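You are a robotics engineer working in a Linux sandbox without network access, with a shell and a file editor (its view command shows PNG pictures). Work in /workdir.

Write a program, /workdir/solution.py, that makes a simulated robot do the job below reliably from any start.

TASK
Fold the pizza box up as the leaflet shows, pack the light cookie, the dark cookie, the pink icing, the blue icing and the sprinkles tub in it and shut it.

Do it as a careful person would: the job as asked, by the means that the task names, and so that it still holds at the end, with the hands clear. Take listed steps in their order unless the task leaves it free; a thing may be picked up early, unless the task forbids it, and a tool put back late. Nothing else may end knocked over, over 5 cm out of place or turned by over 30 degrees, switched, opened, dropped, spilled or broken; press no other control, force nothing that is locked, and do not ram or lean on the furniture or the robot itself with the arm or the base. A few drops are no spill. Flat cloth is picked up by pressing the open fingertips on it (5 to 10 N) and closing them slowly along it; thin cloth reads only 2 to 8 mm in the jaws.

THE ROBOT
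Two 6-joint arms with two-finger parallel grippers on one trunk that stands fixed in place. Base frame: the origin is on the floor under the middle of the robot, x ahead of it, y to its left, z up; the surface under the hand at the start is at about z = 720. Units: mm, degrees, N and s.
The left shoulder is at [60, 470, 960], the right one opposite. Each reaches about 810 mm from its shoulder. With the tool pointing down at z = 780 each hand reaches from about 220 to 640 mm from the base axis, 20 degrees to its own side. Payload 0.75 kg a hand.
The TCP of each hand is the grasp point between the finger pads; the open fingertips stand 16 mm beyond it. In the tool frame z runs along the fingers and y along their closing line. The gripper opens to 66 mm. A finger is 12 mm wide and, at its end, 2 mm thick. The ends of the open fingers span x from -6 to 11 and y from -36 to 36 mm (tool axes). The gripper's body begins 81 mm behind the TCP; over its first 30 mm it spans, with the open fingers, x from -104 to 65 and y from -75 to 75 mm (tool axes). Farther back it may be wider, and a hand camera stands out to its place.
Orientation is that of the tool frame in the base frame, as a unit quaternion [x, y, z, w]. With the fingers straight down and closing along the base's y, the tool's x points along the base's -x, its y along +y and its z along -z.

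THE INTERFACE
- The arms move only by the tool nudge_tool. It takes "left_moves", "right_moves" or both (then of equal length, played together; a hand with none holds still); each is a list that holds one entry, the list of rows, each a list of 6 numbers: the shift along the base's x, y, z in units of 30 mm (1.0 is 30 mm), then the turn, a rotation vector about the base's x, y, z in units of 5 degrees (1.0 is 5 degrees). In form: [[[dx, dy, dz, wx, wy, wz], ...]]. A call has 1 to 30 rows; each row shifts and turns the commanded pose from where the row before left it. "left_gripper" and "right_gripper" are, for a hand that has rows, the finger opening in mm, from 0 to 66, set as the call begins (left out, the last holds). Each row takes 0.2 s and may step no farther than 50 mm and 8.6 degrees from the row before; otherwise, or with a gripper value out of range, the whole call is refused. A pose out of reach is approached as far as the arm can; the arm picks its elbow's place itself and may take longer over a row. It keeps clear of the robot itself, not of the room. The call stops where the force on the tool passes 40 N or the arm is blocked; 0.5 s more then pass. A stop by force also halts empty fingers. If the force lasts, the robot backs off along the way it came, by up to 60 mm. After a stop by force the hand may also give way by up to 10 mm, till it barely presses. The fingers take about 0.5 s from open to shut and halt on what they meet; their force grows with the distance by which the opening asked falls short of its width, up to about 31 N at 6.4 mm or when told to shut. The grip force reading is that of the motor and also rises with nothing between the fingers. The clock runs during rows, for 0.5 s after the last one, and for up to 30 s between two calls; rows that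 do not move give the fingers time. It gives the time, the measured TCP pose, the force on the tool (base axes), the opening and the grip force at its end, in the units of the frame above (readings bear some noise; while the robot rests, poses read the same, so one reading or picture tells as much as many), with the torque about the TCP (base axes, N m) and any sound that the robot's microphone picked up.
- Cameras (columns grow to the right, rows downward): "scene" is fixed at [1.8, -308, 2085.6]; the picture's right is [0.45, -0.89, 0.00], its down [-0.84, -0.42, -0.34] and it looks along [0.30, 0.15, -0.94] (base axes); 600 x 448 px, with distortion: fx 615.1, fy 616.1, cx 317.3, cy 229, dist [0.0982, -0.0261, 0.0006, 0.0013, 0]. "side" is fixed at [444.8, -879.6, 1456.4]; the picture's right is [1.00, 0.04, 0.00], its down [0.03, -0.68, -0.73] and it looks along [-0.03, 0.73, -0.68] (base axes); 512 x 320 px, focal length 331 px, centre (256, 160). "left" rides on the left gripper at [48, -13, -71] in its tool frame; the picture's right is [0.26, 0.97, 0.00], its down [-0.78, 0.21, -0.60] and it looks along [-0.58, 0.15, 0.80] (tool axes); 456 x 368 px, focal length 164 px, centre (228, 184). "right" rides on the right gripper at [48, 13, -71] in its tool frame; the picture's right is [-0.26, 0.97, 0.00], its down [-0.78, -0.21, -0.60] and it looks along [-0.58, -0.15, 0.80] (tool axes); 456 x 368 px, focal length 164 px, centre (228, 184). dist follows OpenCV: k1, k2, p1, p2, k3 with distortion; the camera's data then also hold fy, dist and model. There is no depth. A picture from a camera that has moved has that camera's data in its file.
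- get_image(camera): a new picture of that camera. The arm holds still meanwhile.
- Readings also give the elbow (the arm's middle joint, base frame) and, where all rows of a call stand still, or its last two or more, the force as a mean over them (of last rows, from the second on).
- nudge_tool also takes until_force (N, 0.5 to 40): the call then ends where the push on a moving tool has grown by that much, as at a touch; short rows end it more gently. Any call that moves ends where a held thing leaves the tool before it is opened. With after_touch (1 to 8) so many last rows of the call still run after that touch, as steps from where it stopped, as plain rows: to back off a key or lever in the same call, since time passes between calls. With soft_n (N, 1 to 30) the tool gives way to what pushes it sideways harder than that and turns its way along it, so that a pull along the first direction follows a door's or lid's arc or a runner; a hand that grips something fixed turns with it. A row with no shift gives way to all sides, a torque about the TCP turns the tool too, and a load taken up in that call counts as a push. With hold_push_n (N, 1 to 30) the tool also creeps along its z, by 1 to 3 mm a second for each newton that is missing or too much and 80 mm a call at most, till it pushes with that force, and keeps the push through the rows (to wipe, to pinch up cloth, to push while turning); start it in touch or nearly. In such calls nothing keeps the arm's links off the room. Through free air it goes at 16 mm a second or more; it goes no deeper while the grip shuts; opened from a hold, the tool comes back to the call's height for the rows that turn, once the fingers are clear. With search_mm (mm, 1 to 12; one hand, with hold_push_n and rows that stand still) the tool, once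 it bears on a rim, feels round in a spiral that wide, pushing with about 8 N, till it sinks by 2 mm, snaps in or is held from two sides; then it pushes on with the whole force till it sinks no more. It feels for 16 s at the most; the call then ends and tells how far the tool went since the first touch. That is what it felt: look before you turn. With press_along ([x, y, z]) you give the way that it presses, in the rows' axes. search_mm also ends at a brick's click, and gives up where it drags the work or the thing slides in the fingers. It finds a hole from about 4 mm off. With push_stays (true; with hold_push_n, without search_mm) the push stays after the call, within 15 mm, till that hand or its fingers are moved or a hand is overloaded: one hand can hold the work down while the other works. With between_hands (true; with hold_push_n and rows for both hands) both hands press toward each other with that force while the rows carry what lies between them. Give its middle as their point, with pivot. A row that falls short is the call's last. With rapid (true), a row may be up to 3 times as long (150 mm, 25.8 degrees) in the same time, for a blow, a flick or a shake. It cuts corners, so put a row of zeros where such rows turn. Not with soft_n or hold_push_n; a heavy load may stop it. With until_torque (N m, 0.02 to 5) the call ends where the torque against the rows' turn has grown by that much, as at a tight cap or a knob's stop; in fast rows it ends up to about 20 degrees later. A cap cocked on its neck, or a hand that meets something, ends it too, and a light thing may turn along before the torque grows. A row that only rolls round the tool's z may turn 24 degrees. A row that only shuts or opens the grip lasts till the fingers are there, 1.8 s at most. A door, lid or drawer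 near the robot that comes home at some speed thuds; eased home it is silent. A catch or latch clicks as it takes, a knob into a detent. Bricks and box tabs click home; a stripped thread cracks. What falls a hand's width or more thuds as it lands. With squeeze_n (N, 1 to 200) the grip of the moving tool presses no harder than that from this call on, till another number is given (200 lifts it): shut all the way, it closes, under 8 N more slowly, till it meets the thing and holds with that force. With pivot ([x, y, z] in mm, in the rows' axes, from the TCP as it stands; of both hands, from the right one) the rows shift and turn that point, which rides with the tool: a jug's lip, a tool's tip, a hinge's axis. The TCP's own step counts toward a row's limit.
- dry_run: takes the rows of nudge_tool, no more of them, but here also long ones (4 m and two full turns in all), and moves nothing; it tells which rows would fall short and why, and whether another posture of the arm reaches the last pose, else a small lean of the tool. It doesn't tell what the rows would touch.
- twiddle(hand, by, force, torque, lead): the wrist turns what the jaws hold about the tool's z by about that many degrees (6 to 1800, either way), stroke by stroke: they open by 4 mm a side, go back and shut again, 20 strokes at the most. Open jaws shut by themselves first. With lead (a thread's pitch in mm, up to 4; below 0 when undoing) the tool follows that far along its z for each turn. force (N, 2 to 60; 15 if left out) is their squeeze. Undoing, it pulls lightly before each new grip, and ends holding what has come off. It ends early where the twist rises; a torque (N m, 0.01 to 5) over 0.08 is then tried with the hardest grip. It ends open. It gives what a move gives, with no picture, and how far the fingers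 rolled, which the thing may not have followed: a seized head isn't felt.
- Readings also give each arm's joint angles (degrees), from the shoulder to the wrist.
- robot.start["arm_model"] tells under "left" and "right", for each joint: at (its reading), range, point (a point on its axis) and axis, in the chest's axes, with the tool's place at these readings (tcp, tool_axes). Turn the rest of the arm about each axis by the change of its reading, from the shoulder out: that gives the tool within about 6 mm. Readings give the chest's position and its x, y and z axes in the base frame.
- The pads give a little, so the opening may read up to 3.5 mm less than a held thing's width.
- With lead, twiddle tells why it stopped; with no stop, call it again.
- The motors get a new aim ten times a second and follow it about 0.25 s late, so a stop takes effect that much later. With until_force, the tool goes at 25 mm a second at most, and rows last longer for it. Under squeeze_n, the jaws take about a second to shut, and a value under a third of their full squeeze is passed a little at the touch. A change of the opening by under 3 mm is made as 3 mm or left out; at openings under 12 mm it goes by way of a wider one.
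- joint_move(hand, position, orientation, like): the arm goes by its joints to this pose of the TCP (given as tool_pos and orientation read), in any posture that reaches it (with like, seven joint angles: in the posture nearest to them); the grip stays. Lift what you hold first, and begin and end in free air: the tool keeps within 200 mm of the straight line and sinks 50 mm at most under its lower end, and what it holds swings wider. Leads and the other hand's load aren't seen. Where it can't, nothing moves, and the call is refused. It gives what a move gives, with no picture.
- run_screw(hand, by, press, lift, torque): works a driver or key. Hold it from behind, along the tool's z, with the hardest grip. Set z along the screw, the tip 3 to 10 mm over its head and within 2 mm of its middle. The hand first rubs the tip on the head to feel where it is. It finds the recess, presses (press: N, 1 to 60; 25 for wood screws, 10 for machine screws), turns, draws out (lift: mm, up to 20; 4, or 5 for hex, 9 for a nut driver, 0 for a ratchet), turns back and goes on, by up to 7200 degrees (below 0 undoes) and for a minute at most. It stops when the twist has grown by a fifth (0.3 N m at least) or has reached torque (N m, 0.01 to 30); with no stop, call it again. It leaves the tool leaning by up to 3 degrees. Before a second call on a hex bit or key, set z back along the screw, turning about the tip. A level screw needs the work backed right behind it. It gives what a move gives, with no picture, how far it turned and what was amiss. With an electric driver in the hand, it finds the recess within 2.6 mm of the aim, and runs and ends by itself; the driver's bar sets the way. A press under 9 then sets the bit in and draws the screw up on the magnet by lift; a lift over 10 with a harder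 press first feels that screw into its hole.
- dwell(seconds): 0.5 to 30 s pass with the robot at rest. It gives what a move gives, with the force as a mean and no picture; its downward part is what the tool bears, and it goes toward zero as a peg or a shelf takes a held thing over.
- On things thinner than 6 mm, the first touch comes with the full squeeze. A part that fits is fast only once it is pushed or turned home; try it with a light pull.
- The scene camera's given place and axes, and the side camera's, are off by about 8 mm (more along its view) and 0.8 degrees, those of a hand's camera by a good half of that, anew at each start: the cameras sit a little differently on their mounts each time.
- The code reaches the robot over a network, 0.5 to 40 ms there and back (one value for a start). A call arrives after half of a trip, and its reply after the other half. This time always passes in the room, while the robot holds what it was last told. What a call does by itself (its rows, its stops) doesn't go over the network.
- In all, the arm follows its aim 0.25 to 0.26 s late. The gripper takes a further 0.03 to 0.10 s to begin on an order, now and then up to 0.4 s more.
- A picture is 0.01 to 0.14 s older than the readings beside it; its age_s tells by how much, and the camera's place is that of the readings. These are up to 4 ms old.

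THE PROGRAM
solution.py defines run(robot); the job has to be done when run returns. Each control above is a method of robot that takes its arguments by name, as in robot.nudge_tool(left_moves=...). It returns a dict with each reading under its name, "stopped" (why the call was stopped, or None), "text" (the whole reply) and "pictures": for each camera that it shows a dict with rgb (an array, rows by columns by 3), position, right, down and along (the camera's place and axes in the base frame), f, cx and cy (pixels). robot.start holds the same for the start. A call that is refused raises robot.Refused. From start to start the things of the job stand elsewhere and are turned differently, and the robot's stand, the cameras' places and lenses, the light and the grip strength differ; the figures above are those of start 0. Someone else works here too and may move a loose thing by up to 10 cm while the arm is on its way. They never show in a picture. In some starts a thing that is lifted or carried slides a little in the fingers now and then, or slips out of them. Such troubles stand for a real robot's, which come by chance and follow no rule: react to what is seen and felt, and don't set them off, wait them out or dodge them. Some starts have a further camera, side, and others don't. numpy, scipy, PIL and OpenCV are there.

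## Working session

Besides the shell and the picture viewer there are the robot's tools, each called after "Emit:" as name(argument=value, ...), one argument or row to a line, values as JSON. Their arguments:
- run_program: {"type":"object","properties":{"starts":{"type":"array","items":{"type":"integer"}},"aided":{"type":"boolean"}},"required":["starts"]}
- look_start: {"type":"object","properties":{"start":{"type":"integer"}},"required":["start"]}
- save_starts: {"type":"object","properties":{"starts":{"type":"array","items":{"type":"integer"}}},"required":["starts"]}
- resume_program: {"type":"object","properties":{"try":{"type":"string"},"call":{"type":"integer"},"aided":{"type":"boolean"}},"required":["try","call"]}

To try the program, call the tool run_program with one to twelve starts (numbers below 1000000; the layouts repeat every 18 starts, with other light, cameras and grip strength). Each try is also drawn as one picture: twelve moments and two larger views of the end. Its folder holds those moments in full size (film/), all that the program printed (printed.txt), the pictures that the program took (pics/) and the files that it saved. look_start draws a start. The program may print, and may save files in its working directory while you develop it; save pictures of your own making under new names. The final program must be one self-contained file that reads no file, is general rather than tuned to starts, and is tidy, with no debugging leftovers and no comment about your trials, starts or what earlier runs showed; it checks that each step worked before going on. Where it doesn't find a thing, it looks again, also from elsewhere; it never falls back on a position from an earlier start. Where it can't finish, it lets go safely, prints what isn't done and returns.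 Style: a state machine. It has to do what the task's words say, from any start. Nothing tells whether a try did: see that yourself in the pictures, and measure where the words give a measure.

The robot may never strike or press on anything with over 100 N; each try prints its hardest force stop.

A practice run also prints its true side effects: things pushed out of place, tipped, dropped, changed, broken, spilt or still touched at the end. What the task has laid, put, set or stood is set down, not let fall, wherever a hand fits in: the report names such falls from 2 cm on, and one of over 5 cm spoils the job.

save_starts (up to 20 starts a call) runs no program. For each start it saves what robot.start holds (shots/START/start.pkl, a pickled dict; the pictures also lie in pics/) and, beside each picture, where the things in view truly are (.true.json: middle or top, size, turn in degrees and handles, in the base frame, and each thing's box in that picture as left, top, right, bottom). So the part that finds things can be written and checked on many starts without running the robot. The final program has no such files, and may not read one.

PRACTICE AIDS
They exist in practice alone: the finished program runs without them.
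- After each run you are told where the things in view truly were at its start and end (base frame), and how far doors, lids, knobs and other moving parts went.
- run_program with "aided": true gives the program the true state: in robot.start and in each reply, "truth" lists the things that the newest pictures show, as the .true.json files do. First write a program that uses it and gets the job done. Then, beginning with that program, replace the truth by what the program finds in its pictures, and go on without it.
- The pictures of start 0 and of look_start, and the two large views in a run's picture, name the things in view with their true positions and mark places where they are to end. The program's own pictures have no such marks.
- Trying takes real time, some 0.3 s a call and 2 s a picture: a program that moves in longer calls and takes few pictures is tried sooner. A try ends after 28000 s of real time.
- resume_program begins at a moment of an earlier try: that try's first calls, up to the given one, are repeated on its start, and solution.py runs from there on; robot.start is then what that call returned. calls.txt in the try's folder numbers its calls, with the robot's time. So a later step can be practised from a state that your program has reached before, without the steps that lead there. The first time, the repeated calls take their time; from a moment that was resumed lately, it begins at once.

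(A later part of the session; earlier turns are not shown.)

```bash
cd /workdir && cat src/c_card.py src/d_vision.py
```

```text
# ---------------------------------------------------------------------------------------- the card

NEAR, FAR = 1, -1       # the box's two sides, along its x axis
BACK, FRONT = 1, -1     # its two ends, along its y axis
HALF_THICKNESS = 1.5
WALL, LID = 48.2, 182.3
HALF_WIDTH = 91.5
EARS = [('ear', side, end) for end in (FRONT, BACK) for side in (NEAR, FAR)]
CHAINS = ['front', 'ridge', 'inner'], ['back', 'lid']


def blank_parts():
    """name: (parent, point on the crease, direction away from the parent, outline) on the flat blank."""
    def whole(*half):
        return list(half) + [(-x, y) for x, y in half[::-1]]

    def handed(side, *outline):
        return [(side * x, y) for x, y in outline][::side]

    parts = {
        'base': (None, (0, 0), (0, 0), whole((91.5, -96.5), (91.5, 96.5))),
        'front': ('base', (0, -96.5), (0, -1), whole((91.5, -144.7), (91.5, -96.5))),
        'ridge': ('front', (0, -144.7), (0, -1), whole((88, -151.3), (91.5, -144.7))),
        'inner': ('ridge', (0, -151.3), (0, -1),
                  whole((33, -199), (33, -202), (66, -202), (66, -199), (86, -199), (88, -151.3))),
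        'back': ('base', (0, 96.5), (0, 1), whole((91.5, 96.5), (91.5, 144.7))),
        'lid': ('back', (0, 144.7), (0, 1), whole((86.6, 144.7), (86.6, 327))),
        'flap': ('lid', (0, 327), (0, 1), whole((80, 327), (68, 368))),
    }
    for side in (NEAR, FAR):
        parts['side', side] = ('base', (side * 91.5, 0), (side, 0),
                               handed(side, (91.5, -93.3), (139.5, -93.3), (139.5, 93.3), (91.5, 93.3)))
        parts['ear', side, FRONT] = (('side', side), (0, -93.3), (0, -1),
                                     handed(side, (94.5, -93.3), (94.5, -155), (126, -155), (137, -137), (137, -93.3)))
        parts['ear', side, BACK] = (('side', side), (0, 93.3), (0, 1),
                                    handed(side, (137, 93.3), (137, 131), (126, 149), (94.5, 149), (94.5, 93.3)))
        parts['wing', side] = ('lid', (side * 86.6, 0), (side, 0),
                               handed(side, (86.6, 149), (100, 158), (113, 173), (125, 195), (125, 306), (86.6, 320)))
    return parts


class Blank:
    """The flat blank: its parts, a map of them, and points along their cut edges and creases."""
    CORNER = vec(-150, -215)

    def __init__(self):
        parts = blank_parts()
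        self.names = list(parts)
        self.parent = [self.names.index(p[0] or 'base') for p in parts.values()]
        self.crease = np.array([(*p[1], 0) for p in parts.values()], float)
        self.axis = np.cross([(*p[2], 0) for p in parts.values()], Z)
        self.carries = np.eye(len(parts), dtype=bool)
        for k in range(len(parts) - 1, 0, -1):
            self.carries[self.parent[k]] |= self.carries[k]
        self.map = np.full((600, 300), -1, np.int16)
        for k, (*_, outline) in enumerate(parts.values()):
            cv2.fillPoly(self.map, [np.round(outline - self.CORNER).astype(np.int32)], k)
        marks = []
        for k, (*_, outline) in enumerate(parts.values()):
            for a, b in zip(np.array(outline), np.roll(outline, -1, 0)):
                length, along = np.linalg.norm(b - a), unit(b - a)
                out = vec(along[1], -along[0])
                for s in np.linspace(3, length - 3, int(length / 5.5)) if length > 11 else ():
                    beside = self.part_at(a + s * along + 1.8 * out)
                    in_slit = abs(a[0]) == abs(b[0]) == 94.5
                    if not in_slit and (beside < 0 or (k and beside == self.parent[k])):
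                        marks.append((*(a + s * along), 0, *along, 0, k, beside >= 0))
        marks = np.array(marks)
        self.point, self.along = marks[:, :3], marks[:, 3:6]
        self.part, self.fold = marks[:, 6].astype(int), marks[:, 7] > 0

    def part_at(self, points):
        cell = np.clip(np.round(points - self.CORNER), 0, (299, 599)).astype(int)
        return self.map[cell[..., 1], cell[..., 0]]


BLANK = Blank()


class Crease:
    """A crease: a point on it, the way its part points when flat, and the way that it folds."""

    def __init__(self, origin, out, up):
        self.origin, self.out, self.up, self.axis = origin, out, up, np.cross(out, up)

    def ray(self, angle):
        cos, sin = cos_sin(angle)
        return cos * self.out + sin * self.up

    def at(self, out, up, angle=0):
        """A point that turns with the part: so far along it, and so far off its inner face."""
        return self.origin + out * self.ray(angle) + up * self.ray(angle + 90)

    def hand(self, tip, lean, tilt=0, flip=1):
        """A pose closing across the crease: leaning about it, tilted along it, and either way round."""
        return tip, turn(tilt * self.ray(lean)) @ tool_axes(flip * self.ray(lean), -self.ray(lean + 90))


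class Box:
    """Where the card lies (x, y, yaw) and how far each of its creases is folded."""

    def __init__(self, values):
        self.values = np.array(values, float)
        self.middle, self.yaw = vec(*self.values[:2], TABLE), self.values[2]
        self.axes = turn(self.yaw * Z)
        R, origin = [self.axes], [self.middle + HALF_THICKNESS * Z]
        for parent, crease, axis, angle in zip(BLANK.parent[1:], BLANK.crease[1:], BLANK.axis[1:], self.values[3:]):
            R.append(R[parent] @ turn(angle * axis))
            origin.append(origin[parent] + (R[parent] - R[-1]) @ crease)
        self.R, self.origin = np.array(R), np.array(origin)

    @property
    def slope(self):
        """How steeply the back wall and the lid rise together."""
        return self['back'] + self['lid'] * LID / (LID + WALL)

    @property
    def can_rest(self):
        """Whether the card could stay like this: only what is locked in keeps a tight fold."""
        fold = self['ridge'] + self['inner']
        return (fold > 150 if self['front'] > 72 else fold < 122) and (self['lid'] > 72) == (self['back'] > 72)

    @staticmethod
    def flat(x, y, yaw):
        return Box(np.r_[x, y, yaw, np.zeros(len(BLANK.names) - 1)])

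    @staticmethod
    def index(name):
        return BLANK.names.index(name) + 2

    def __getitem__(self, name):
        return self.values[self.index(name)]

    def with_angles(self, angles):
        values = self.values.copy()
        for name, angle in angles.items():
            values[self.index(name)] = angle
        return Box(values)

    def sloped(self, slope):
        return self.with_angles({'back': slope, 'lid': 0})

    def placed(self, x, y, yaw):
        return Box(np.r_[x, y, yaw, self.values[3:]])

    def at(self, *point):
        """A point given in the box's frame, whose origin is on the table under the base's middle."""
        return self.middle + self.axes @ vec(*point)

    def crease(self, name, along=0):
        """A part's crease, with its origin at this place along it (as on the flat blank)."""
        k = BLANK.names.index(name)
        R, origin = self.R[BLANK.parent[k]], self.origin[BLANK.parent[k]]
        return Crease(origin + R @ (BLANK.crease[k] + along * abs(BLANK.axis[k])), R @ np.cross(Z, BLANK.axis[k]), R[:, 2])

    def points(self):
        """Points along all of its edges."""
        return self.origin[BLANK.part] + np.einsum('nij,nj->ni', self.R[BLANK.part], BLANK.point)

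    def twists(self):
        """How the card moves with each of the values."""
        creases = [spin(R @ axis, origin + R @ crease)
                   for R, origin, axis, crease in zip(self.R, self.origin, BLANK.axis, BLANK.crease)]
        return np.array([slide(X), slide(Y), spin(Z, self.middle)] + creases[1:])

    def slots_behind(self, points, eye):
        """Which of the points the eye sees against the dark slots in the base."""
        floor = points + (points - eye) * (points[:, 2:] - self.origin[0, 2]) / np.maximum(eye[2] - points[:, 2:], 1)
        x, y, _ = ((floor - self.middle) @ self.axes).T
        return (abs(abs(x) - 49.5) < 19) & (abs(y + 89.5) < 4.5)

    def hides(self, points, eye):
        """Which of the points some part of the card hides from the eye."""
        near = (points[None] - self.origin[:, None]) @ self.R
        far = (eye - self.origin)[:, None] @ self.R
        crosses = (near[..., 2] * far[..., 2] < 0) & (abs(near[..., 2]) > 2)
        share = near[..., 2:] / np.where(crosses[..., None], near[..., 2:] - far[..., 2:], 1)
        hit = BLANK.part_at((near + share * (far - near))[..., :2])
        return (crosses & (hit == np.arange(len(self.R))[:, None])).any(0)


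# ---------------------------------------------------------------------------------------- seeing the card

STEADY = vec(.5, .5, .5, .12, .12, .12)     # how far a hand camera strays from its calibration


class Rig:
    """The arms' faults and the errors of the cameras' mounts (a shift and a turn each), as one vector."""
    FAULT = {'left': slice(0, 12), 'right': slice(12, 24)}
    MOUNT = {'left': slice(24, 30), 'right': slice(30, 36), 'scene': slice(36, 42), 'side': slice(42, 48)}
    DOUBT = vec(*(2, 2, 2, 4, 2.5, 3.5, 5, 5, 3, .4, .4, 0) * 2, *(6, 6, 8, .5, .5, .5) * 2, *(8, 8, 15, .8, .8, .8) * 2)

    def __init__(self, start):
        self.values, self.nominal = np.zeros(len(self.DOUBT)), {}
        for camera, picture in start['pictures'].items():
            eye = vec(*picture['position'])
            R = Rotation.from_matrix(np.c_[picture['right'], picture['down'], picture['along']]).as_matrix()
            if camera in SHOULDER:
                tool = Rotation.from_quat(start[camera + '_orientation']).as_matrix()
                eye, R = (eye - start[camera + '_tool_pos']) @ tool - TIP, tool.T @ R
            self.nominal[camera] = eye, R

    def camera_pose(self, camera, joints):
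        """The camera's place and axes, and how it moves with each of the values."""
        eye, R = self.nominal[camera]
        twists = np.zeros((len(self.values), 6))
        if camera in SHOULDER:
            (tip, tool), points, axes = links(camera, joints, self.values[self.FAULT[camera]])
            eye, R = tip + tool @ eye, tool @ R
            twists[self.FAULT[camera]] = [*map(spin, axes, points), *freedoms(np.eye(3), points[0])]
        error = self.values[self.MOUNT[camera]]
        eye, R = eye + R @ error[:3], R @ turn(error[3:])
        twists[self.MOUNT[camera]] = freedoms(R, eye)
        return eye, R, twists


class View:
    """A picture, prepared for finding edges, and the pose of the camera that took it."""

    def __init__(self, rig, camera, picture, joints=None):
        self.rig, self.camera, self.joints, self.slack = rig, camera, joints, np.zeros(6)
        self.rgb = np.ascontiguousarray(picture['rgb'])
        self.focal = vec(picture['f'], picture.get('fy', picture['f']))
        self.centre = vec(picture['cx'], picture['cy']) - .5
        self.distortion = vec(*picture.get('dist', (0,) * 5))
        brightest = self.rgb.max(2)
        dark = (brightest < .36 * np.percentile(brightest, 92)).astype(np.uint8)
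        robot = cv2.dilate(cv2.erode(dark, np.ones((7, 7))), np.ones((15, 15)))
        self.clear = (1 - robot).astype(np.float32)
        self.clear[:3] = self.clear[-3:] = self.clear[:, :3] = self.clear[:, -3:] = 0
        self.level = np.log(cv2.GaussianBlur(self.rgb[..., 1:].mean(2, dtype=np.float32), (0, 0), .7) + 20)
        self.faint = .025 + 2.5 * np.median(abs(self.level[2:] - self.level[:-2])[robot[1:-1] == 0])
        self.place()

    def place(self):
        """Sets the camera's pose from the rig and this view's own slack."""
        eye, R, self.twists = self.rig.camera_pose(self.camera, self.joints)
        self.eye, self.R = eye + R @ self.slack[:3], R @ turn(self.slack[3:])

    def project(self, points):
        local = (points - self.eye) @ self.R
        x, y = np.moveaxis(np.clip(local[..., :2] / np.maximum(local[..., 2:], 1), -1.6, 1.6), -1, 0)
        k1, k2, p1, p2, k3 = self.distortion
        r2 = x * x + y * y
        gain = 1 + r2 * (k1 + r2 * (k2 + r2 * k3))
        bent = (x * gain + 2 * p1 * x * y + p2 * (r2 + 2 * x * x), y * gain + p1 * (r2 + 2 * y * y) + 2 * p2 * x * y)
        return np.stack(bent, -1) * self.focal + self.centre

    @staticmethod
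    def read(image, pixels):
        """The image's values at rows of pixels."""
        if not pixels.size:
            return np.zeros(pixels.shape[:2])
        return cv2.remap(image, pixels.astype(np.float32), None, cv2.INTER_LINEAR, borderMode=cv2.BORDER_CONSTANT)

    def strength(self, response):
        """From 0 for no edge to 1 for a plain one."""
        response = np.maximum(response, 0) ** 2
        return response / (response + self.faint ** 2)

    def edge_maps(self, spread):
        """For each of eight directions, where an edge across it is within so many pixels."""
        down, right = np.gradient(2 * self.level)
        disc = cv2.getStructuringElement(cv2.MORPH_ELLIPSE, (2 * spread + 1,) * 2)
        maps = []
        for c, s in zip(*cos_sin(np.arange(8) * 22.5)):
            across = abs(c * right + s * down) - abs(c * down - s * right)
            near = cv2.dilate((self.strength(across) * self.clear).astype(np.float32), disc)
            maps.append((cv2.GaussianBlur(near, (0, 0), spread / 2) - cv2.GaussianBlur(near, (0, 0), 4 * spread)) * self.clear)
        return np.array(maps)


class Edges:
    """The card's edges that a view would show: cut edges, as steps or dark strips, and outer folds."""

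    def __init__(self, box, view, chosen=slice(None), masked=True):
        part, fold = BLANK.part[chosen], BLANK.fold[chosen]
        R = box.R[part]
        point = box.points()[chosen]
        along, face = np.einsum('nij,nj->ni', R, BLANK.along[chosen]), R[:, :, 2]
        other = box.R[np.take(BLANK.parent, part), :, 2]
        sight = unit(view.eye - point)
        out = np.cross(along, face)
        facing = (sight * face).sum(1)
        strip = ~fold & ((sight * out).sum(1) > 0)
        convex = (np.minimum(facing, (sight * other).sum(1)) < -.05) & (box.values[part + 2] > 40)
        seen_face = face * np.sign(facing)[:, None]
        point += HALF_THICKNESS * np.where(fold[:, None], -unit(face + other + 1e-6), seen_face * ~strip[:, None])
        pixel, *nudged = view.project(point + np.r_[[0 * along], [along, out, seen_face]])
        tangent, outward, upward = nudged - pixel
        normal = unit(tangent[:, ::-1] * (1, -1) + 1e-9)
        normal *= np.where((normal * outward).sum(1) < 0, -1, 1)[:, None]
        width = 2 * HALF_THICKNESS * abs((normal * upward).sum(1)) * strip
        weight = np.minimum(np.linalg.norm(tangent, axis=1) / .4, 1) * np.where(fold, .5 * convex, 1)
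        keep = (weight > 0) & ((point - view.eye) @ view.R[:, 2] > 30)
        keep &= ~box.hides(point, view.eye) & ~box.slots_behind(point, view.eye)
        if masked:
            keep &= view.read(view.clear, pixel[:, None])[:, 0] > .99
        self.view, self.part, self.point, self.weight = view, part[keep], point[keep], weight[keep]
        self.pixel, self.normal, self.width = pixel[keep], normal[keep], width[keep]
        self.bright = (~fold & (strip | (seen_face[:, 2] > .8)))[keep]

    def response(self, offsets):
        """How plainly each edge shows at these distances across it."""
        half = self.width[:, None] / 2

        def level(shift):
            return self.view.read(self.view.level, self.pixel[:, None] + self.normal[:, None] * (offsets + shift)[..., None])

        inside, outside = level(-half - 1), level(half + 1)
        step = inside - level(-half + 1)
        step = np.where(self.bright[:, None], step, abs(step))
        line = np.minimum(inside, outside) - level(0 * half)
        return np.where(half > .25, np.maximum(.6 * step, 1.5 * line), step)

    def support(self):
        """How much the picture speaks for these edges, less what chance would give."""
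        return self.weight @ (self.view.strength(self.response(vec(-.6, 0, .6)).max(1)) - .4)

    def match(self, reach):
        """For each edge: its miss in pixels, a weight, and how its pixel moves with a twist of the card."""
        offsets = np.arange(-reach - .5, reach + .6, .5)
        response = self.response(offsets)
        liking = np.sqrt(np.maximum(response, 0)) * self.view.strength(response) * np.exp(-.5 * (offsets / reach) ** 2)
        liking[:, 1:-1] *= (response[:, 1:-1] >= response[:, :-2]) & (response[:, 1:-1] >= response[:, 2:])
        best = liking[:, 1:-1].argmax(1) + 1
        before, peak, after = (response[np.arange(len(best)), best + k] for k in (-1, 0, 1))
        miss = offsets[best] + .25 * np.clip((after - before) / np.maximum(2 * peak - before - after, 1e-6), -1, 1)
        weight = self.weight * self.view.strength(peak) * (liking[np.arange(len(best)), best] > 0)
        pull = np.einsum('kni,ni->nk', self.view.project(self.point + np.eye(3)[:, None]) - self.pixel, self.normal)
        return miss, weight, np.c_[pull, np.cross(self.point, pull)]

    def search(self, maps, pixels):
        """The coarse support for each of many placings, given as the pixels where the edges would be."""
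        direction = np.round(np.degrees(np.arctan2(self.normal[:, 1], self.normal[:, 0])) / 22.5).astype(int) % 8
        cell = np.clip(np.round(pixels), 0, vec(*maps.shape[:0:-1]) - 1).astype(int)
        return maps[direction, cell[..., 1], cell[..., 0]] @ self.weight


def grid(*axes):
    return np.stack(np.meshgrid(*axes), -1).reshape(-1, len(axes))


def locate(box, view, reach, swing):
    """The card as it is folded, at the place within reach (mm) and swing (degrees) where the view shows it."""
    for spread, step in ((3, 9), (1, 3)):
        maps = view.edge_maps(spread)
        shifts = grid(*[np.arange(-reach, reach + 1, step)] * 2, [0])
        found = []
        for yaw in box.yaw + np.arange(-swing, swing + .1, step / 4):
            edges = Edges(box.placed(*box.values[:2], yaw), view, slice(0, None, 3), masked=False)
            score = edges.search(maps, view.project(edges.point + shifts[:, None]))
            found.append((score.max(), *(box.middle + shifts[score.argmax()])[:2], yaw))
        box, reach, swing = box.placed(*max(found)[1:]), 15, 4.5
    return box


def fit(box, views, reaches, doubt=0., rig_doubt=0., slack_doubt=None, guess=None):
    """Fits the card's values, the rig and each view's slack to the edges, each as far as its doubt allows."""
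    rig, size = views[0].rig, len(box.values)
    guess = box.values if guess is None else guess
    slack = [STEADY * (view.camera in SHOULDER) if slack_doubt is None else slack_doubt for view in views]
    scale = np.r_[doubt + np.zeros(size), rig_doubt + np.zeros(len(rig.values)), np.ravel(slack)]
    first = size + len(rig.values)
    for reach in reaches:
        rows, misses, weights = [], [], []
        for k, view in enumerate(views):
            edges = Edges(box, view)
            miss, weight, pull = edges.match(reach)
            row = np.zeros((len(miss), len(scale)))
            row[:, :size] = pull @ box.twists().T * BLANK.carries[np.r_[0, 0, :size - 2]].T[edges.part]
            row[:, size:first] = -pull @ view.twists.T
            row[:, first + 6 * k:first + 6 * k + 6] = -pull @ np.transpose(freedoms(view.R, view.eye))
            rows.append(row * scale), misses.append(miss), weights.append(weight)
        J, miss, weight = map(np.concatenate, (rows, misses, weights))
        state = np.r_[box.values - guess, rig.values, np.ravel([view.slack for view in views])]
        state = state / np.where(scale > 0, scale, np.inf)
        step, stiffness = np.zeros(len(scale)), np.ones(len(scale))
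        for spread in np.geomspace(reach / 2, max(reach / 6, .5), 5):
            trust = weight / (1 + ((miss - J @ step) / spread) ** 2) / (2 * spread) ** 2
            step = np.linalg.solve(J.T @ (J * trust[:, None]) + np.diag(stiffness), J.T @ (trust * miss) - stiffness * state)
            strain = ((state + step)[first:].reshape(-1, 6) ** 2).mean(1)
            stiffness[first:] = np.repeat(1 / (1 + strain / 4), 6)
        step *= scale
        box = Box(box.values + step[:size])
        rig.values += step[size:first]
        for view, change in zip(views, step[first:].reshape(-1, 6)):
            view.slack += change
            view.place()
    return box


def agreement(box, views):
    """The share of the card's visible edges that the views bear out."""
    edges = [Edges(box, view) for view in views]
    return .4 + sum(e.support() for e in edges) / max(sum(e.weight.sum() for e in edges), 20)


def find_blank(view):
    """The flat blank in a view of the scene."""
    box = locate(Box.flat(400, -250, 180), view, 200, 60)
    box = fit(box, [view], (3, 2), np.r_[9, 9, 3, np.zeros(len(box.values) - 3)])
    if agreement(box, [view]) < .5:
        raise Trouble('the blank is not to be seen')
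    return box


def register(box, view):
    """Gives a hand camera's view the slack that brings the card's edges onto those in its picture."""
    edges, maps = Edges(box, view, slice(0, None, 2), masked=False), view.edge_maps(3)
    swings = grid(np.arange(-13, 13.1, 1.3), np.arange(-13, 13.1, 1.3), np.arange(-8, 8.1, 2))
    turned = view.R @ Rotation.from_rotvec(np.radians(-swings)).as_matrix() @ view.R.T
    found = []
    for closer in np.arange(-30, 31, 10):
        shift = closer * unit(edges.point.mean(0) - view.eye)
        score = edges.search(maps, view.project(view.eye + (edges.point - view.eye - shift) @ turned.transpose(0, 2, 1)))
        found.append((score.max(), *(shift @ view.R), *swings[score.argmax()]))
    view.slack += max(found)[1:]
    view.place()
    fit(box, [view], (8, 6, 4, 3, 2, 2), slack_doubt=vec(30, 30, 30, 6, 6, 6))


def calibrate(box, views):
    """Fits the rig to many views of the flat blank; gives the blank and the views that agree."""
    for view in views:
        if view.camera in SHOULDER:
            register(box, view)
    sure = [view for view in views if agreement(box, [view]) > .6]
    doubt = np.r_[50, 50, 5, np.zeros(len(box.values) - 3)]
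    box = fit(box, sure or views, (3, 3, 3, 2), doubt, Rig.DOUBT)
    for view in views:
        view.slack[:] = 0
        view.place()
    box = fit(box, views, (5, 3, 2, 1.5), doubt, Rig.DOUBT)
    return box, [view for view in views if agreement(box, [view]) > .6]


def support(box, views, chosen=slice(None)):
    return sum(Edges(box, view, chosen).support() for view in views)


def scan(box, views, names, expected, trust):
    """The card with a chain of creases at the angles that the views show; it takes evidence to leave the expected."""
    def score(box, chosen=slice(None)):
        surprise = sum(abs(box[name] - expected[name]) for name in names)
        return support(box, views, chosen) - min(surprise / 4, trust) - 99 * (not box.can_rest)

    carried = BLANK.carries[BLANK.names.index(names[0])][BLANK.part]
    ranges = [np.arange(0, 86, 21) if name == 'ridge' else np.arange(-18 if name in EARS + ['flap'] else -3, 115, 2 + len(names))
              for name in names]
    boxes = [box.with_angles(dict(zip(names, angles))) for angles in grid(*ranges)]
    boxes = sorted((box for box in boxes if box.can_rest), key=lambda box: -score(box, carried))
    return max([box, *boxes[:4 * len(names) ** 2]], key=score)


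def track(expected, views, names=(), trust=99):
    """The card as the views show it, of which the first is the scene's. The named creases may be anywhere."""
    doubt = np.r_[30, 30, 10, np.full(len(BLANK.names) - 1, .7 * bool(names))]
    doubt[[Box.index(name) for name in names]] = 8
    for reach, swing in ((126, 36), (216, 90)):
        boxes = [fit(box, views, (5, 3, 2), doubt * (doubt > 8)) for box in (expected, locate(expected, views[0], reach, swing))]
        box = max(boxes, key=lambda box: support(box, views))
        for chain in CHAINS:
            if set(chain) <= set(names):
                box = scan(box, views, chain, expected, trust)
        for _ in range(2):
            for name in names:
                box = scan(box, views, [name], expected, trust)
            box = fit(box, views, (3, 2, 1.5), doubt)
        if agreement(box, views) > .6:
            break
    return box
```

```bash
cd /workdir && cat dev/harness.py dev/sd.sh dev/l.sh; ls runs/099_start22; dev/l.sh 099_start22 | cut -c1-260 | tail -50
```

```text
# ======================================================================== DEV HARNESS
import pickle, glob, time, os, sys
np.set_printoptions(suppress=True, precision=1, linewidth=220)
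TNAME = {'front': 'front wall', 'ridge': 'wall top', 'inner': 'inner wall', 'back': 'back wall', 'lid': 'lid', 'flap': 'lid flap'}
for _s, _w in ((NEAR, 'right'), (FAR, 'left')):
    TNAME['side', _s] = _w + ' side'; TNAME['wing', _s] = _w + ' lid wing'
    TNAME['ear', _s, FRONT] = _w + ' front ear'; TNAME['ear', _s, BACK] = _w + ' back ear'
def short(n): return n[:2] if isinstance(n, str) else n[0][0] + 'NF'[n[1] < 0] + ('' if len(n) < 3 else 'bf'[n[2] < 0])
import builtins
def print(*a, file=None, **k):
    if file is not None: return builtins.print(*a, file=file, **k)
    with open('log.txt', 'a') as fh: builtins.print(*a, file=fh, **k)
class Dev:
    truth, fresh, views, gauge, clock, calls, items = {}, {}, [], None, 0., 0, {}
def true_values():
    T = Dev.fresh
    if 'pizza box' not in T: return None
    m = {'right side': (91.5, 0), 'left side': (-91.5, 0), 'front wall': (0, -96.5), 'back wall': (0, 96.5)}
    pa = [(0, 0)] + [v for k, v in m.items() if 'pizza box ' + k in T]
    pb = [T['pizza box']['centre'][:2]] + [T['pizza box ' + k]['pivot'][:2] for k in m if 'pizza box ' + k in T]
    pa, pb = np.array(pa, float), np.array(pb); H = (pa - pa.mean(0)).T @ (pb - pb.mean(0))
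    yaw = np.degrees(np.arctan2(H[0, 1] - H[1, 0], H[0, 0] + H[1, 1])) % 360 if len(pa) > 2 else T['pizza box']['yaw'] % 360
    c = pb.mean(0) - turn(yaw * Z)[:2, :2] @ pa.mean(0)
    return np.r_[c, yaw, [Dev.truth.get('pizza box ' + TNAME[n], {}).get('now', 0.) for n in BLANK.names[1:]]]
def gauged(v):
    if Dev.gauge is None or v is None: return v
    mine, true = Dev.gauge; v = v.copy(); d = mine[2] - true[2]
    v[:2] = mine[:2] + turn(d * Z)[:2, :2] @ (v[:2] - true[:2]); v[2] += d
    return v
def pack_pic(p): return {**p, 'rgb': cv2.imencode('.png', np.ascontiguousarray(p['rgb']))[1]}
def record(job, kind, expected, names, views):
    t = gauged(true_values())
    with open('looks.pkl', 'ab') as f:
        pickle.dump(dict(kind=kind, state=job.state, clock=Dev.clock, calls=Dev.calls, expected=expected, names=names, truth=t, raw=true_values(),
                         seen=list(Dev.fresh), things=dict(Dev.fresh), got=job.box.values.copy(), rig=job.rig.values.copy(), nominal=job.rig.nominal, views=views), f)
    return t
Dev.verbose = None
def peek(what, hand):
    if what is True: return ''
    cam, *names = what; Dev.fresh = {}; Dev.job.robot.get_image(camera=cam or hand); t = gauged(true_values())
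    return ' '.join(f'{short(n)}={Dev.truth["pizza box " + TNAME[n]]["now"]:.0f}' + '?' * ('pizza box ' + TNAME[n] not in Dev.fresh) for n in names) + ('' if t is None else f' d{(t[:3] - Dev.job.box.values[:3]).round().astype(int)} t{Dev.fresh["pizza box"].get("tilt")} z{Dev.fresh["pizza box"]["centre"][2]}')
def say(*a): print(f'{Dev.clock:.0f}s#{Dev.calls}', *a)
def patch(cls, name):
    def deco(g):
        f = getattr(cls, name); setattr(cls, name, lambda s, *a, **k: g(f, s, *a, **k))
    return deco
@patch(Bench, 'view')
def _(f, s, camera):
    v = f(s, camera); Dev.views.append((camera, pack_pic(Dev.picture), v.joints)); return v
@patch(Bench, 'look')
def _(f, s, *a, **k):
    expected, names, Dev.views, Dev.fresh = s.box.values.copy(), list(s.unsure), [], {}
    out = f(s, *a, **k); t = record(s, 'look', expected, names, Dev.views)
    if t is None:
        print('   saw', (s.box.values[:3] - expected[:3]), *[f'{short(n)}={s.box[n]:.0f}' for n in names]); return out
    e = s.box.values - t
    bad = [n for n in BLANK.names[1:] if n in names or abs(e[Box.index(n)]) > 4]
    print('   moved', (t[:3] - expected[:3]).round().astype(int), 'err', e[:3], *[f'{short(n)}={t[Box.index(n)]:.0f}({e[Box.index(n)]:+.0f})' for n in bad])
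    if USE_TRUTH:
        v = s.box.values.copy(); v[3:] = t[3:]
        if abs(e[:2]).max() > 6 or abs(e[2]) > 2: v[:3] = t[:3]
        s.box = Box(v)
    return out
@patch(Bench, 'approach')
def _(f, s, arm, pose, gap):
    expected, Dev.views, Dev.fresh = s.box.values.copy(), [], {}
    try: return f(s, arm, pose, gap)
    finally:
        if EXTRA and not Dev.views: s.view(arm.hand); s.view('scene')
        if Dev.views: record(s, 'approach', expected, [], Dev.views)
@patch(Job, 'survey')
def _(f, s):
    Dev.views, Dev.fresh = [], {}; out = f(s); t = true_values()
    record(s, 'survey', s.box.values.copy(), [], Dev.views)
    if t is not None: Dev.gauge = s.box.values[:3].copy(), t[:3]
    say('survey', s.box.values[:3], None if t is None else s.box.values[:3] - t[:3], 'longer', round(s.right.longer, 1)); return out
for _n in LOUD:
    @patch(Job, _n)
    def _(f, s, *a, _n=_n, **k):
        say(_n, *[x.name if isinstance(x, Thing) else x.hand if isinstance(x, Arm) else x for x in a if isinstance(x, (Thing, Arm)) or np.size(x) < 4]); old = Dev.verbose; Dev.verbose = VERBOSE.get(_n, old)
        try: return f(s, *a, **k)
        finally: Dev.verbose = old
def true_place(thing):
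    t = Dev.truth.get(thing.name)
    if t is None or Dev.gauge is None: return None
    return np.r_[gauged(np.r_[t['centre'][:2], 0.])[:2], t['centre'][2]]
@patch(Job, 'find_things')
def _(f, s):
    Dev.views, Dev.fresh = [], {}
    try: f(s)
    finally: record(s, 'things', s.box.values.copy(), [], Dev.views)
    out = []
    for th in THINGS:
        p = true_place(th); q = s.places[th]
        out.append(th.name[:2] + ('' if not s.packed(th) else str(((q - s.box.middle) @ s.box.axes)[:2].round().astype(int)))
                   + ('' if p is None else f'e{(q - p + th.height / 2 * Z).round().astype(int)}' + (f"T{Dev.truth[th.name].get('tilt')}" if Dev.truth[th.name].get('tilt') else '')))
    print('   things', *out)
@patch(Job, 'take_thing')
def _(f, s, arm, thing, R):
    try: floor = f(s, arm, thing, R)
    finally:
        p = true_place(thing)
        print('   took tilt', round(np.degrees(np.arccos(-R[2, 2]))), 'gap', arm.gap, 'off', None if p is None else ((arm.pose[0] - p) @ R)[:2].round(1), 'z', round(arm.pose[0][2] - TABLE, 1))
    return floor
def snapshot(job):
    d = {k: v for k, v in job.__dict__.items() if k not in ('robot', 'left', 'right', 'rig', 'box', 'places', 'taken_at', 'goes', 'misses', 'lifted')}
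    d['named'] = {t.name: p for t, p in job.places.items()}, job.lifted and job.lifted.name
    arms = {a.hand: {k: v for k, v in a.__dict__.items() if k not in ('robot', 'fault', 'reading')} for a in (job.left, job.right)}
    return dict(job=d, arms=arms, rig=(job.rig.values, job.rig.nominal), box=job.box.values, dev=(Dev.truth, Dev.gauge, Dev.calls),
                key=(Dev.clock, Dev.last['left_tool_pos'], Dev.last['right_tool_pos']))
def restore(job, r):
    for fn in sorted(glob.glob('/workdir/runs/*/state.pkl'))[::-1]:
        with open(fn, 'rb') as f:
            while True:
                try: S = pickle.load(f)
                except Exception: break
                if not isinstance(S, dict) or 'key' not in S: break
                c, l, rr = S['key']
                FORCE = globals().get('FROM')
                if (FORCE[0] in fn and S['dev'][2] == FORCE[1]) if FORCE else abs(c - r['clock']) < .25 and np.allclose(l, r['left_tool_pos'], atol=1) and np.allclose(rr, r['right_tool_pos'], atol=1):
                    job.__dict__.update(S['job']); job.rig.values[:], job.rig.nominal = S['rig']; job.box = Box(S['box'])
                    job.visits = Counter(); N = {t.name: t for t in THINGS}; pl, li = S['job'].get('named', ({}, None))
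                    job.places, job.lifted = {N[n]: p for n, p in pl.items()}, N.get(li); job.fallen = bool(job.fallen)
                    for a in (job.left, job.right): a.__dict__.update(S['arms'][a.hand])
                    Dev.truth, Dev.gauge, Dev.calls = S['dev']; print('restored', fn.split('/')[-2], c, job.state); return
    print('NOT restored'); raise SystemExit
@patch(Job, 'step')
def _(f, s):
    with open('state.pkl', 'ab') as fh: pickle.dump(snapshot(s), fh)
    with open('steps.txt', 'a') as fh: print(Dev.calls, Dev.clock, s.state, file=fh)
    if s.state == STOP_AT:
        if s.stale: s.look()
        s.state = 'done'; return
    f(s)
def run(robot):
    Dev.last, Dev.clock = robot.start, robot.start['clock']
    for n in ('nudge_tool', 'joint_move', 'dwell', 'get_image'):
        def g(_f=getattr(robot, n), _n=n, **k):
            r = _f(**k); Dev.calls += 1; Dev.clock = r.get('clock', Dev.clock)
            if 'left_tool_pos' in r: Dev.last = r
            if _n == 'get_image':
                Dev.picture = r['pictures'][k['camera']]; T = {t['name']: t for t in r.get('truth') or []}; Dev.fresh.update(T); Dev.truth.update(T)
            if Dev.verbose and _n == 'nudge_tool':
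                for a in (Dev.job.left, Dev.job.right):
                    if a.hand + '_moves' in k:
                        p = a.pose_at(np.delete(r[a.hand + '_joint angles'], 2) * JOINT_SIGN[a.hand])[0]; B = Dev.job.box
                        say(a.hand[0], ((p - B.middle) @ B.axes).round().astype(int), 'e', ((p - a.aim[0]) @ B.axes).round().astype(int), 'F', (r[a.hand + '_ft_force'] @ B.axes).round().astype(int),
                            'g', k.get(a.hand + '_gripper', ''), r[a.hand + '_finger_gap'], r[a.hand + '_finger_force'], peek(Dev.verbose, a.hand))
            if r.get('stopped'): say('STOP', str(r['stopped'])[15:90]); print(Dev.calls, r['text'], file=open('stops.txt', 'a'))
            for l in r['text'].split('\n'):
                if l.startswith('heard'): say(l[:70])
            return r
        setattr(robot, n, g)
    job = Dev.job = Job(robot)
    if robot.start['clock'] > .5: restore(job, robot.start)
    t0 = time.process_time()
    try: MAIN(job)
    finally: say('end', job.state, 'cpu', round(time.process_time() - t0))
#!/bin/bash
cd /workdir; for D in runs/$1*; do echo "== $D"; awk '/stand_side/{q=1} /lift_side|start_side/{q=0} {if(!q || $0 !~ / [lr] \[/) print}' $D/log.txt | sed -n '/survey \[/,$p' | grep -v 'move_box\|move_blank' | python3 -c "
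import sys,re
out=''
for l in sys.stdin:
    m=re.match(r'\d+s#(\d+) r \[(.*?)\] e \[(.*?)\] F \[(.*?)\] g (\S*) (\S+) (\S+)',l)
    if not m: out+='\n'*(l[0]!=' ')+re.sub(r'err \[.*?\] ?|^\d+s|moved ','',re.sub(r' +',' ',l.rstrip()))[:70].replace('[ ','['); continue
    p=m[2].split(); g=m[5]
    if int(p[2])<6 and (g or float(m[6])<59) or 12<int(p[2])<27 and not g and float(m[6])<50: out+=f' x{p[0]}z{p[2]}'+(f'G{float(g):.0f}' if g else '')+f':{float(m[6]):.0f}/{float(m[7]):.0f}'
print(out)
"; done
#!/bin/bash
# usage: l.sh run [tail]; V=1 keeps the per-call lines
cd /workdir; for D in runs/$1*; do echo "== $D"; ( [ -n "$V" ] && cat $D/log.txt || grep -vE '^[0-9]+s#[0-9]+ [lr] \[' $D/log.txt ) | awk '{ if ($0 ~ /^   /) printf "%s", substr($0,3); else printf "\n%s", $0 } END {print ""}' | sed -E 's/ +/ /g; s/\[ /[/g; s/ \]/]/g; s/moved /m/g; s/ err \[[^]]*\]//g; s/^[0-9]+s//; s/\.[0-9]{5,}//; s/\. / /g; s/\.\]/]/g; s/ \(right hand\): the held thing left.*is now the/ slip/' | cut -c1-190 | uniq | tail -n ${2:-100}; done
calls.txt
film
film.png
log.txt
looks.pkl
pics
printed.txt
solution.py
state.pkl
steps.txt
== runs/099_start22

#72 feel_fingers
#83 survey [419.1 -230 165.8] [8.1 0 -0.4] longer 0.6 m[2 2 0]
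#85 move_box [405 -325 162]
#85 move_blank [405 -325 162] m[10 41 4]
#95 move_box [405 -325 162]
#95 move_blank [405 -325 162] m[1 20 3]
#105 start_side 1 m[-5 0 0] sN=16(-4)
#130 start_side 1 m[-9 -5 -1] sN=28(-0)
#155 lift_side 1 m[-3 2 0] sN=47(-1)
#176 lift_side 1 m[-10 -1 -2] sN=75(-0)
#198 stand_side 1 m[0 2 0] sN=84(+10) eNf=-1(-0) eNb=-1(+2)
#217 start_side -1 m[3 -3 -1] sN=84(+11) sF=19(-3)
#242 lift_side -1 m[5 0 0] sN=84(+10) sF=36(+3)
#264 lift_side -1 m[11 -9 2] sN=84(+11) sF=73(+1)
#286 stand_side -1 m[2 -3 0] sN=84(+11) sF=86(+0) eFf=-9(+2) eFb=-9(+1)
#305 end done cpu 98
```

```bash
cd /workdir && ls tmp | head -80; cat tmp/pics.py | head -40; dev/l.sh 099_start35 | cut -c1-200;  dev/l.sh 099_start124 | cut -c1-200
```

```text
a.png
all.pkl
b.png
body.pkl
body.py
body2.py
body3.py
cal.pkl
cols.pkl
cr
d_vision_old.py
dry.py
dv_a.py
dv_b.py
e1.py
e2.py
e70.py
e71.py
e72.py
e73.py
e74.py
e77.py
ed.py
ends.png
ends.py
f0.png
f105.png
f14.png
f21.png
f28.png
f35.png
f7.png
f84.png
f91.png
f98.png
ff.py
j.py
j2.py
k.py
lay.py
lay2.py
layouts.pkl
lib.py
lib2.py
ov.png
ov.py
p.py
p1.py
p2.py
p3.py
p4.py
p5.py
p6.py
p7.py
p8.py
p9.py
pack_after.txt
pack_before.txt
pics.py
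pinch.py
place.py
place2.py
place3.py
place4.py
place_back.pkl
place_ears.pkl
place_far.pkl
place_flap.pkl
place_front.pkl
place_near.pkl
place_sides.pkl
pnp.pkl
r.py
reach.py
reach_map.py
rg.pkl
scenes0.png
scenes1.png
t.py
t1.py
import cv2,glob,numpy as np,os,sys
def pics(run,lo,hi,cam=None):
    fs=sorted(glob.glob(f'/workdir/runs/{run}/pics/*.png'),key=lambda f:int(os.path.basename(f).split('_')[0]))
    return [f for f in fs if lo<=int(os.path.basename(f).split('_')[0])<=hi and (cam is None or cam in f)]
def sheet(fs,cols=2,out='/workdir/tmp/v.png'):
    ims=[cv2.resize(cv2.imread(f),(456,368)) for f in fs]
    while len(ims)%cols: ims.append(ims[0]*0)
    cv2.imwrite(out,np.vstack([np.hstack(ims[k:k+cols]) for k in range(0,len(ims),cols)]))
== runs/099_start35

#73 feel_fingers
#83 survey [300 -186.7 183.1] [-1.8 -1.5 -0.1] longer 2.2 m[2 2 0]
#85 move_box [405 -325 162]
#85 move_blank [405 -325 162] m[-35 69 10]
#95 move_box [405 -325 162]
#95 move_blank [405 -325 162] m[-17 39 6]
#105 move_box [405 -325 162]
#105 move_blank [405 -325 162] m[-6 18 3]
#115 start_side 1 m[-3 2 1] sN=19(-4)
#140 lift_side 1 m[1 2 0] sN=35(+0)
#162 lift_side 1 m[-11 -1 -2] sN=70(-0)
#184 stand_side 1 m[-3 3 -1] sN=85(+11) eNf=-6(-3) eNb=-5(-0)
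#203 start_side -1 m[5 0 -1] sN=84(+11) sF=19(-1)
#228 lift_side -1 m[7 3 0] sN=84(+11) sF=38(-0)
#248 lift_side -1 m[13 -6 1] sN=84(+12) sF=72(-0)
#269 stand_side -1 m[5 1 0] sN=84(+12) sF=86(-1) eFf=-8(+1) eFb=-8(-1) wF=0(+4)
#288 end done cpu 82
== runs/099_start124

#72 feel_fingers
#83 survey [305.3 -265.4 158.6] [-2.5 -3 0.2] longer 1.8 m[2 2 0]
#85 move_box [405 -325 162]
#85 move_blank [405 -325 162] m[-3 2 -8]
#95 start_side 1
#107 STOP 13 (right hand): the held thing left the tool; the commanded pose is now th m[-10 10 2] sN=6(-3)
#119 start_side 1 m[-7 -1 0] sN=19(-5)
#144 lift_side 1 m[0 1 1] sN=37(-2)
#166 lift_side 1 m[-10 1 -1] sN=75(-1)
#187 stand_side 1 m[-1 2 0] sN=84(-1) eNf=-1(+1) eNb=-1(+1)
#206 stand_side 1 m[4 0 0] sN=84(-0) eNf=-1(+1) eNb=-1(+0)
#225 start_side -1 m[4 -3 -1] sF=19(+1)
#250 stand_side 1 m[1 -1 0] sN=86(-1) eNf=-7(+2) eNb=-8(+1)
#269 lift_side -1 m[5 1 0] sF=38(-1)
#291 lift_side -1 m[9 -9 2] sF=74(+1)
#313 stand_side -1 m[3 -1 0] sF=86(-0) eFf=-5(+1) eFb=-6(+0)
#332 end done cpu 106
```

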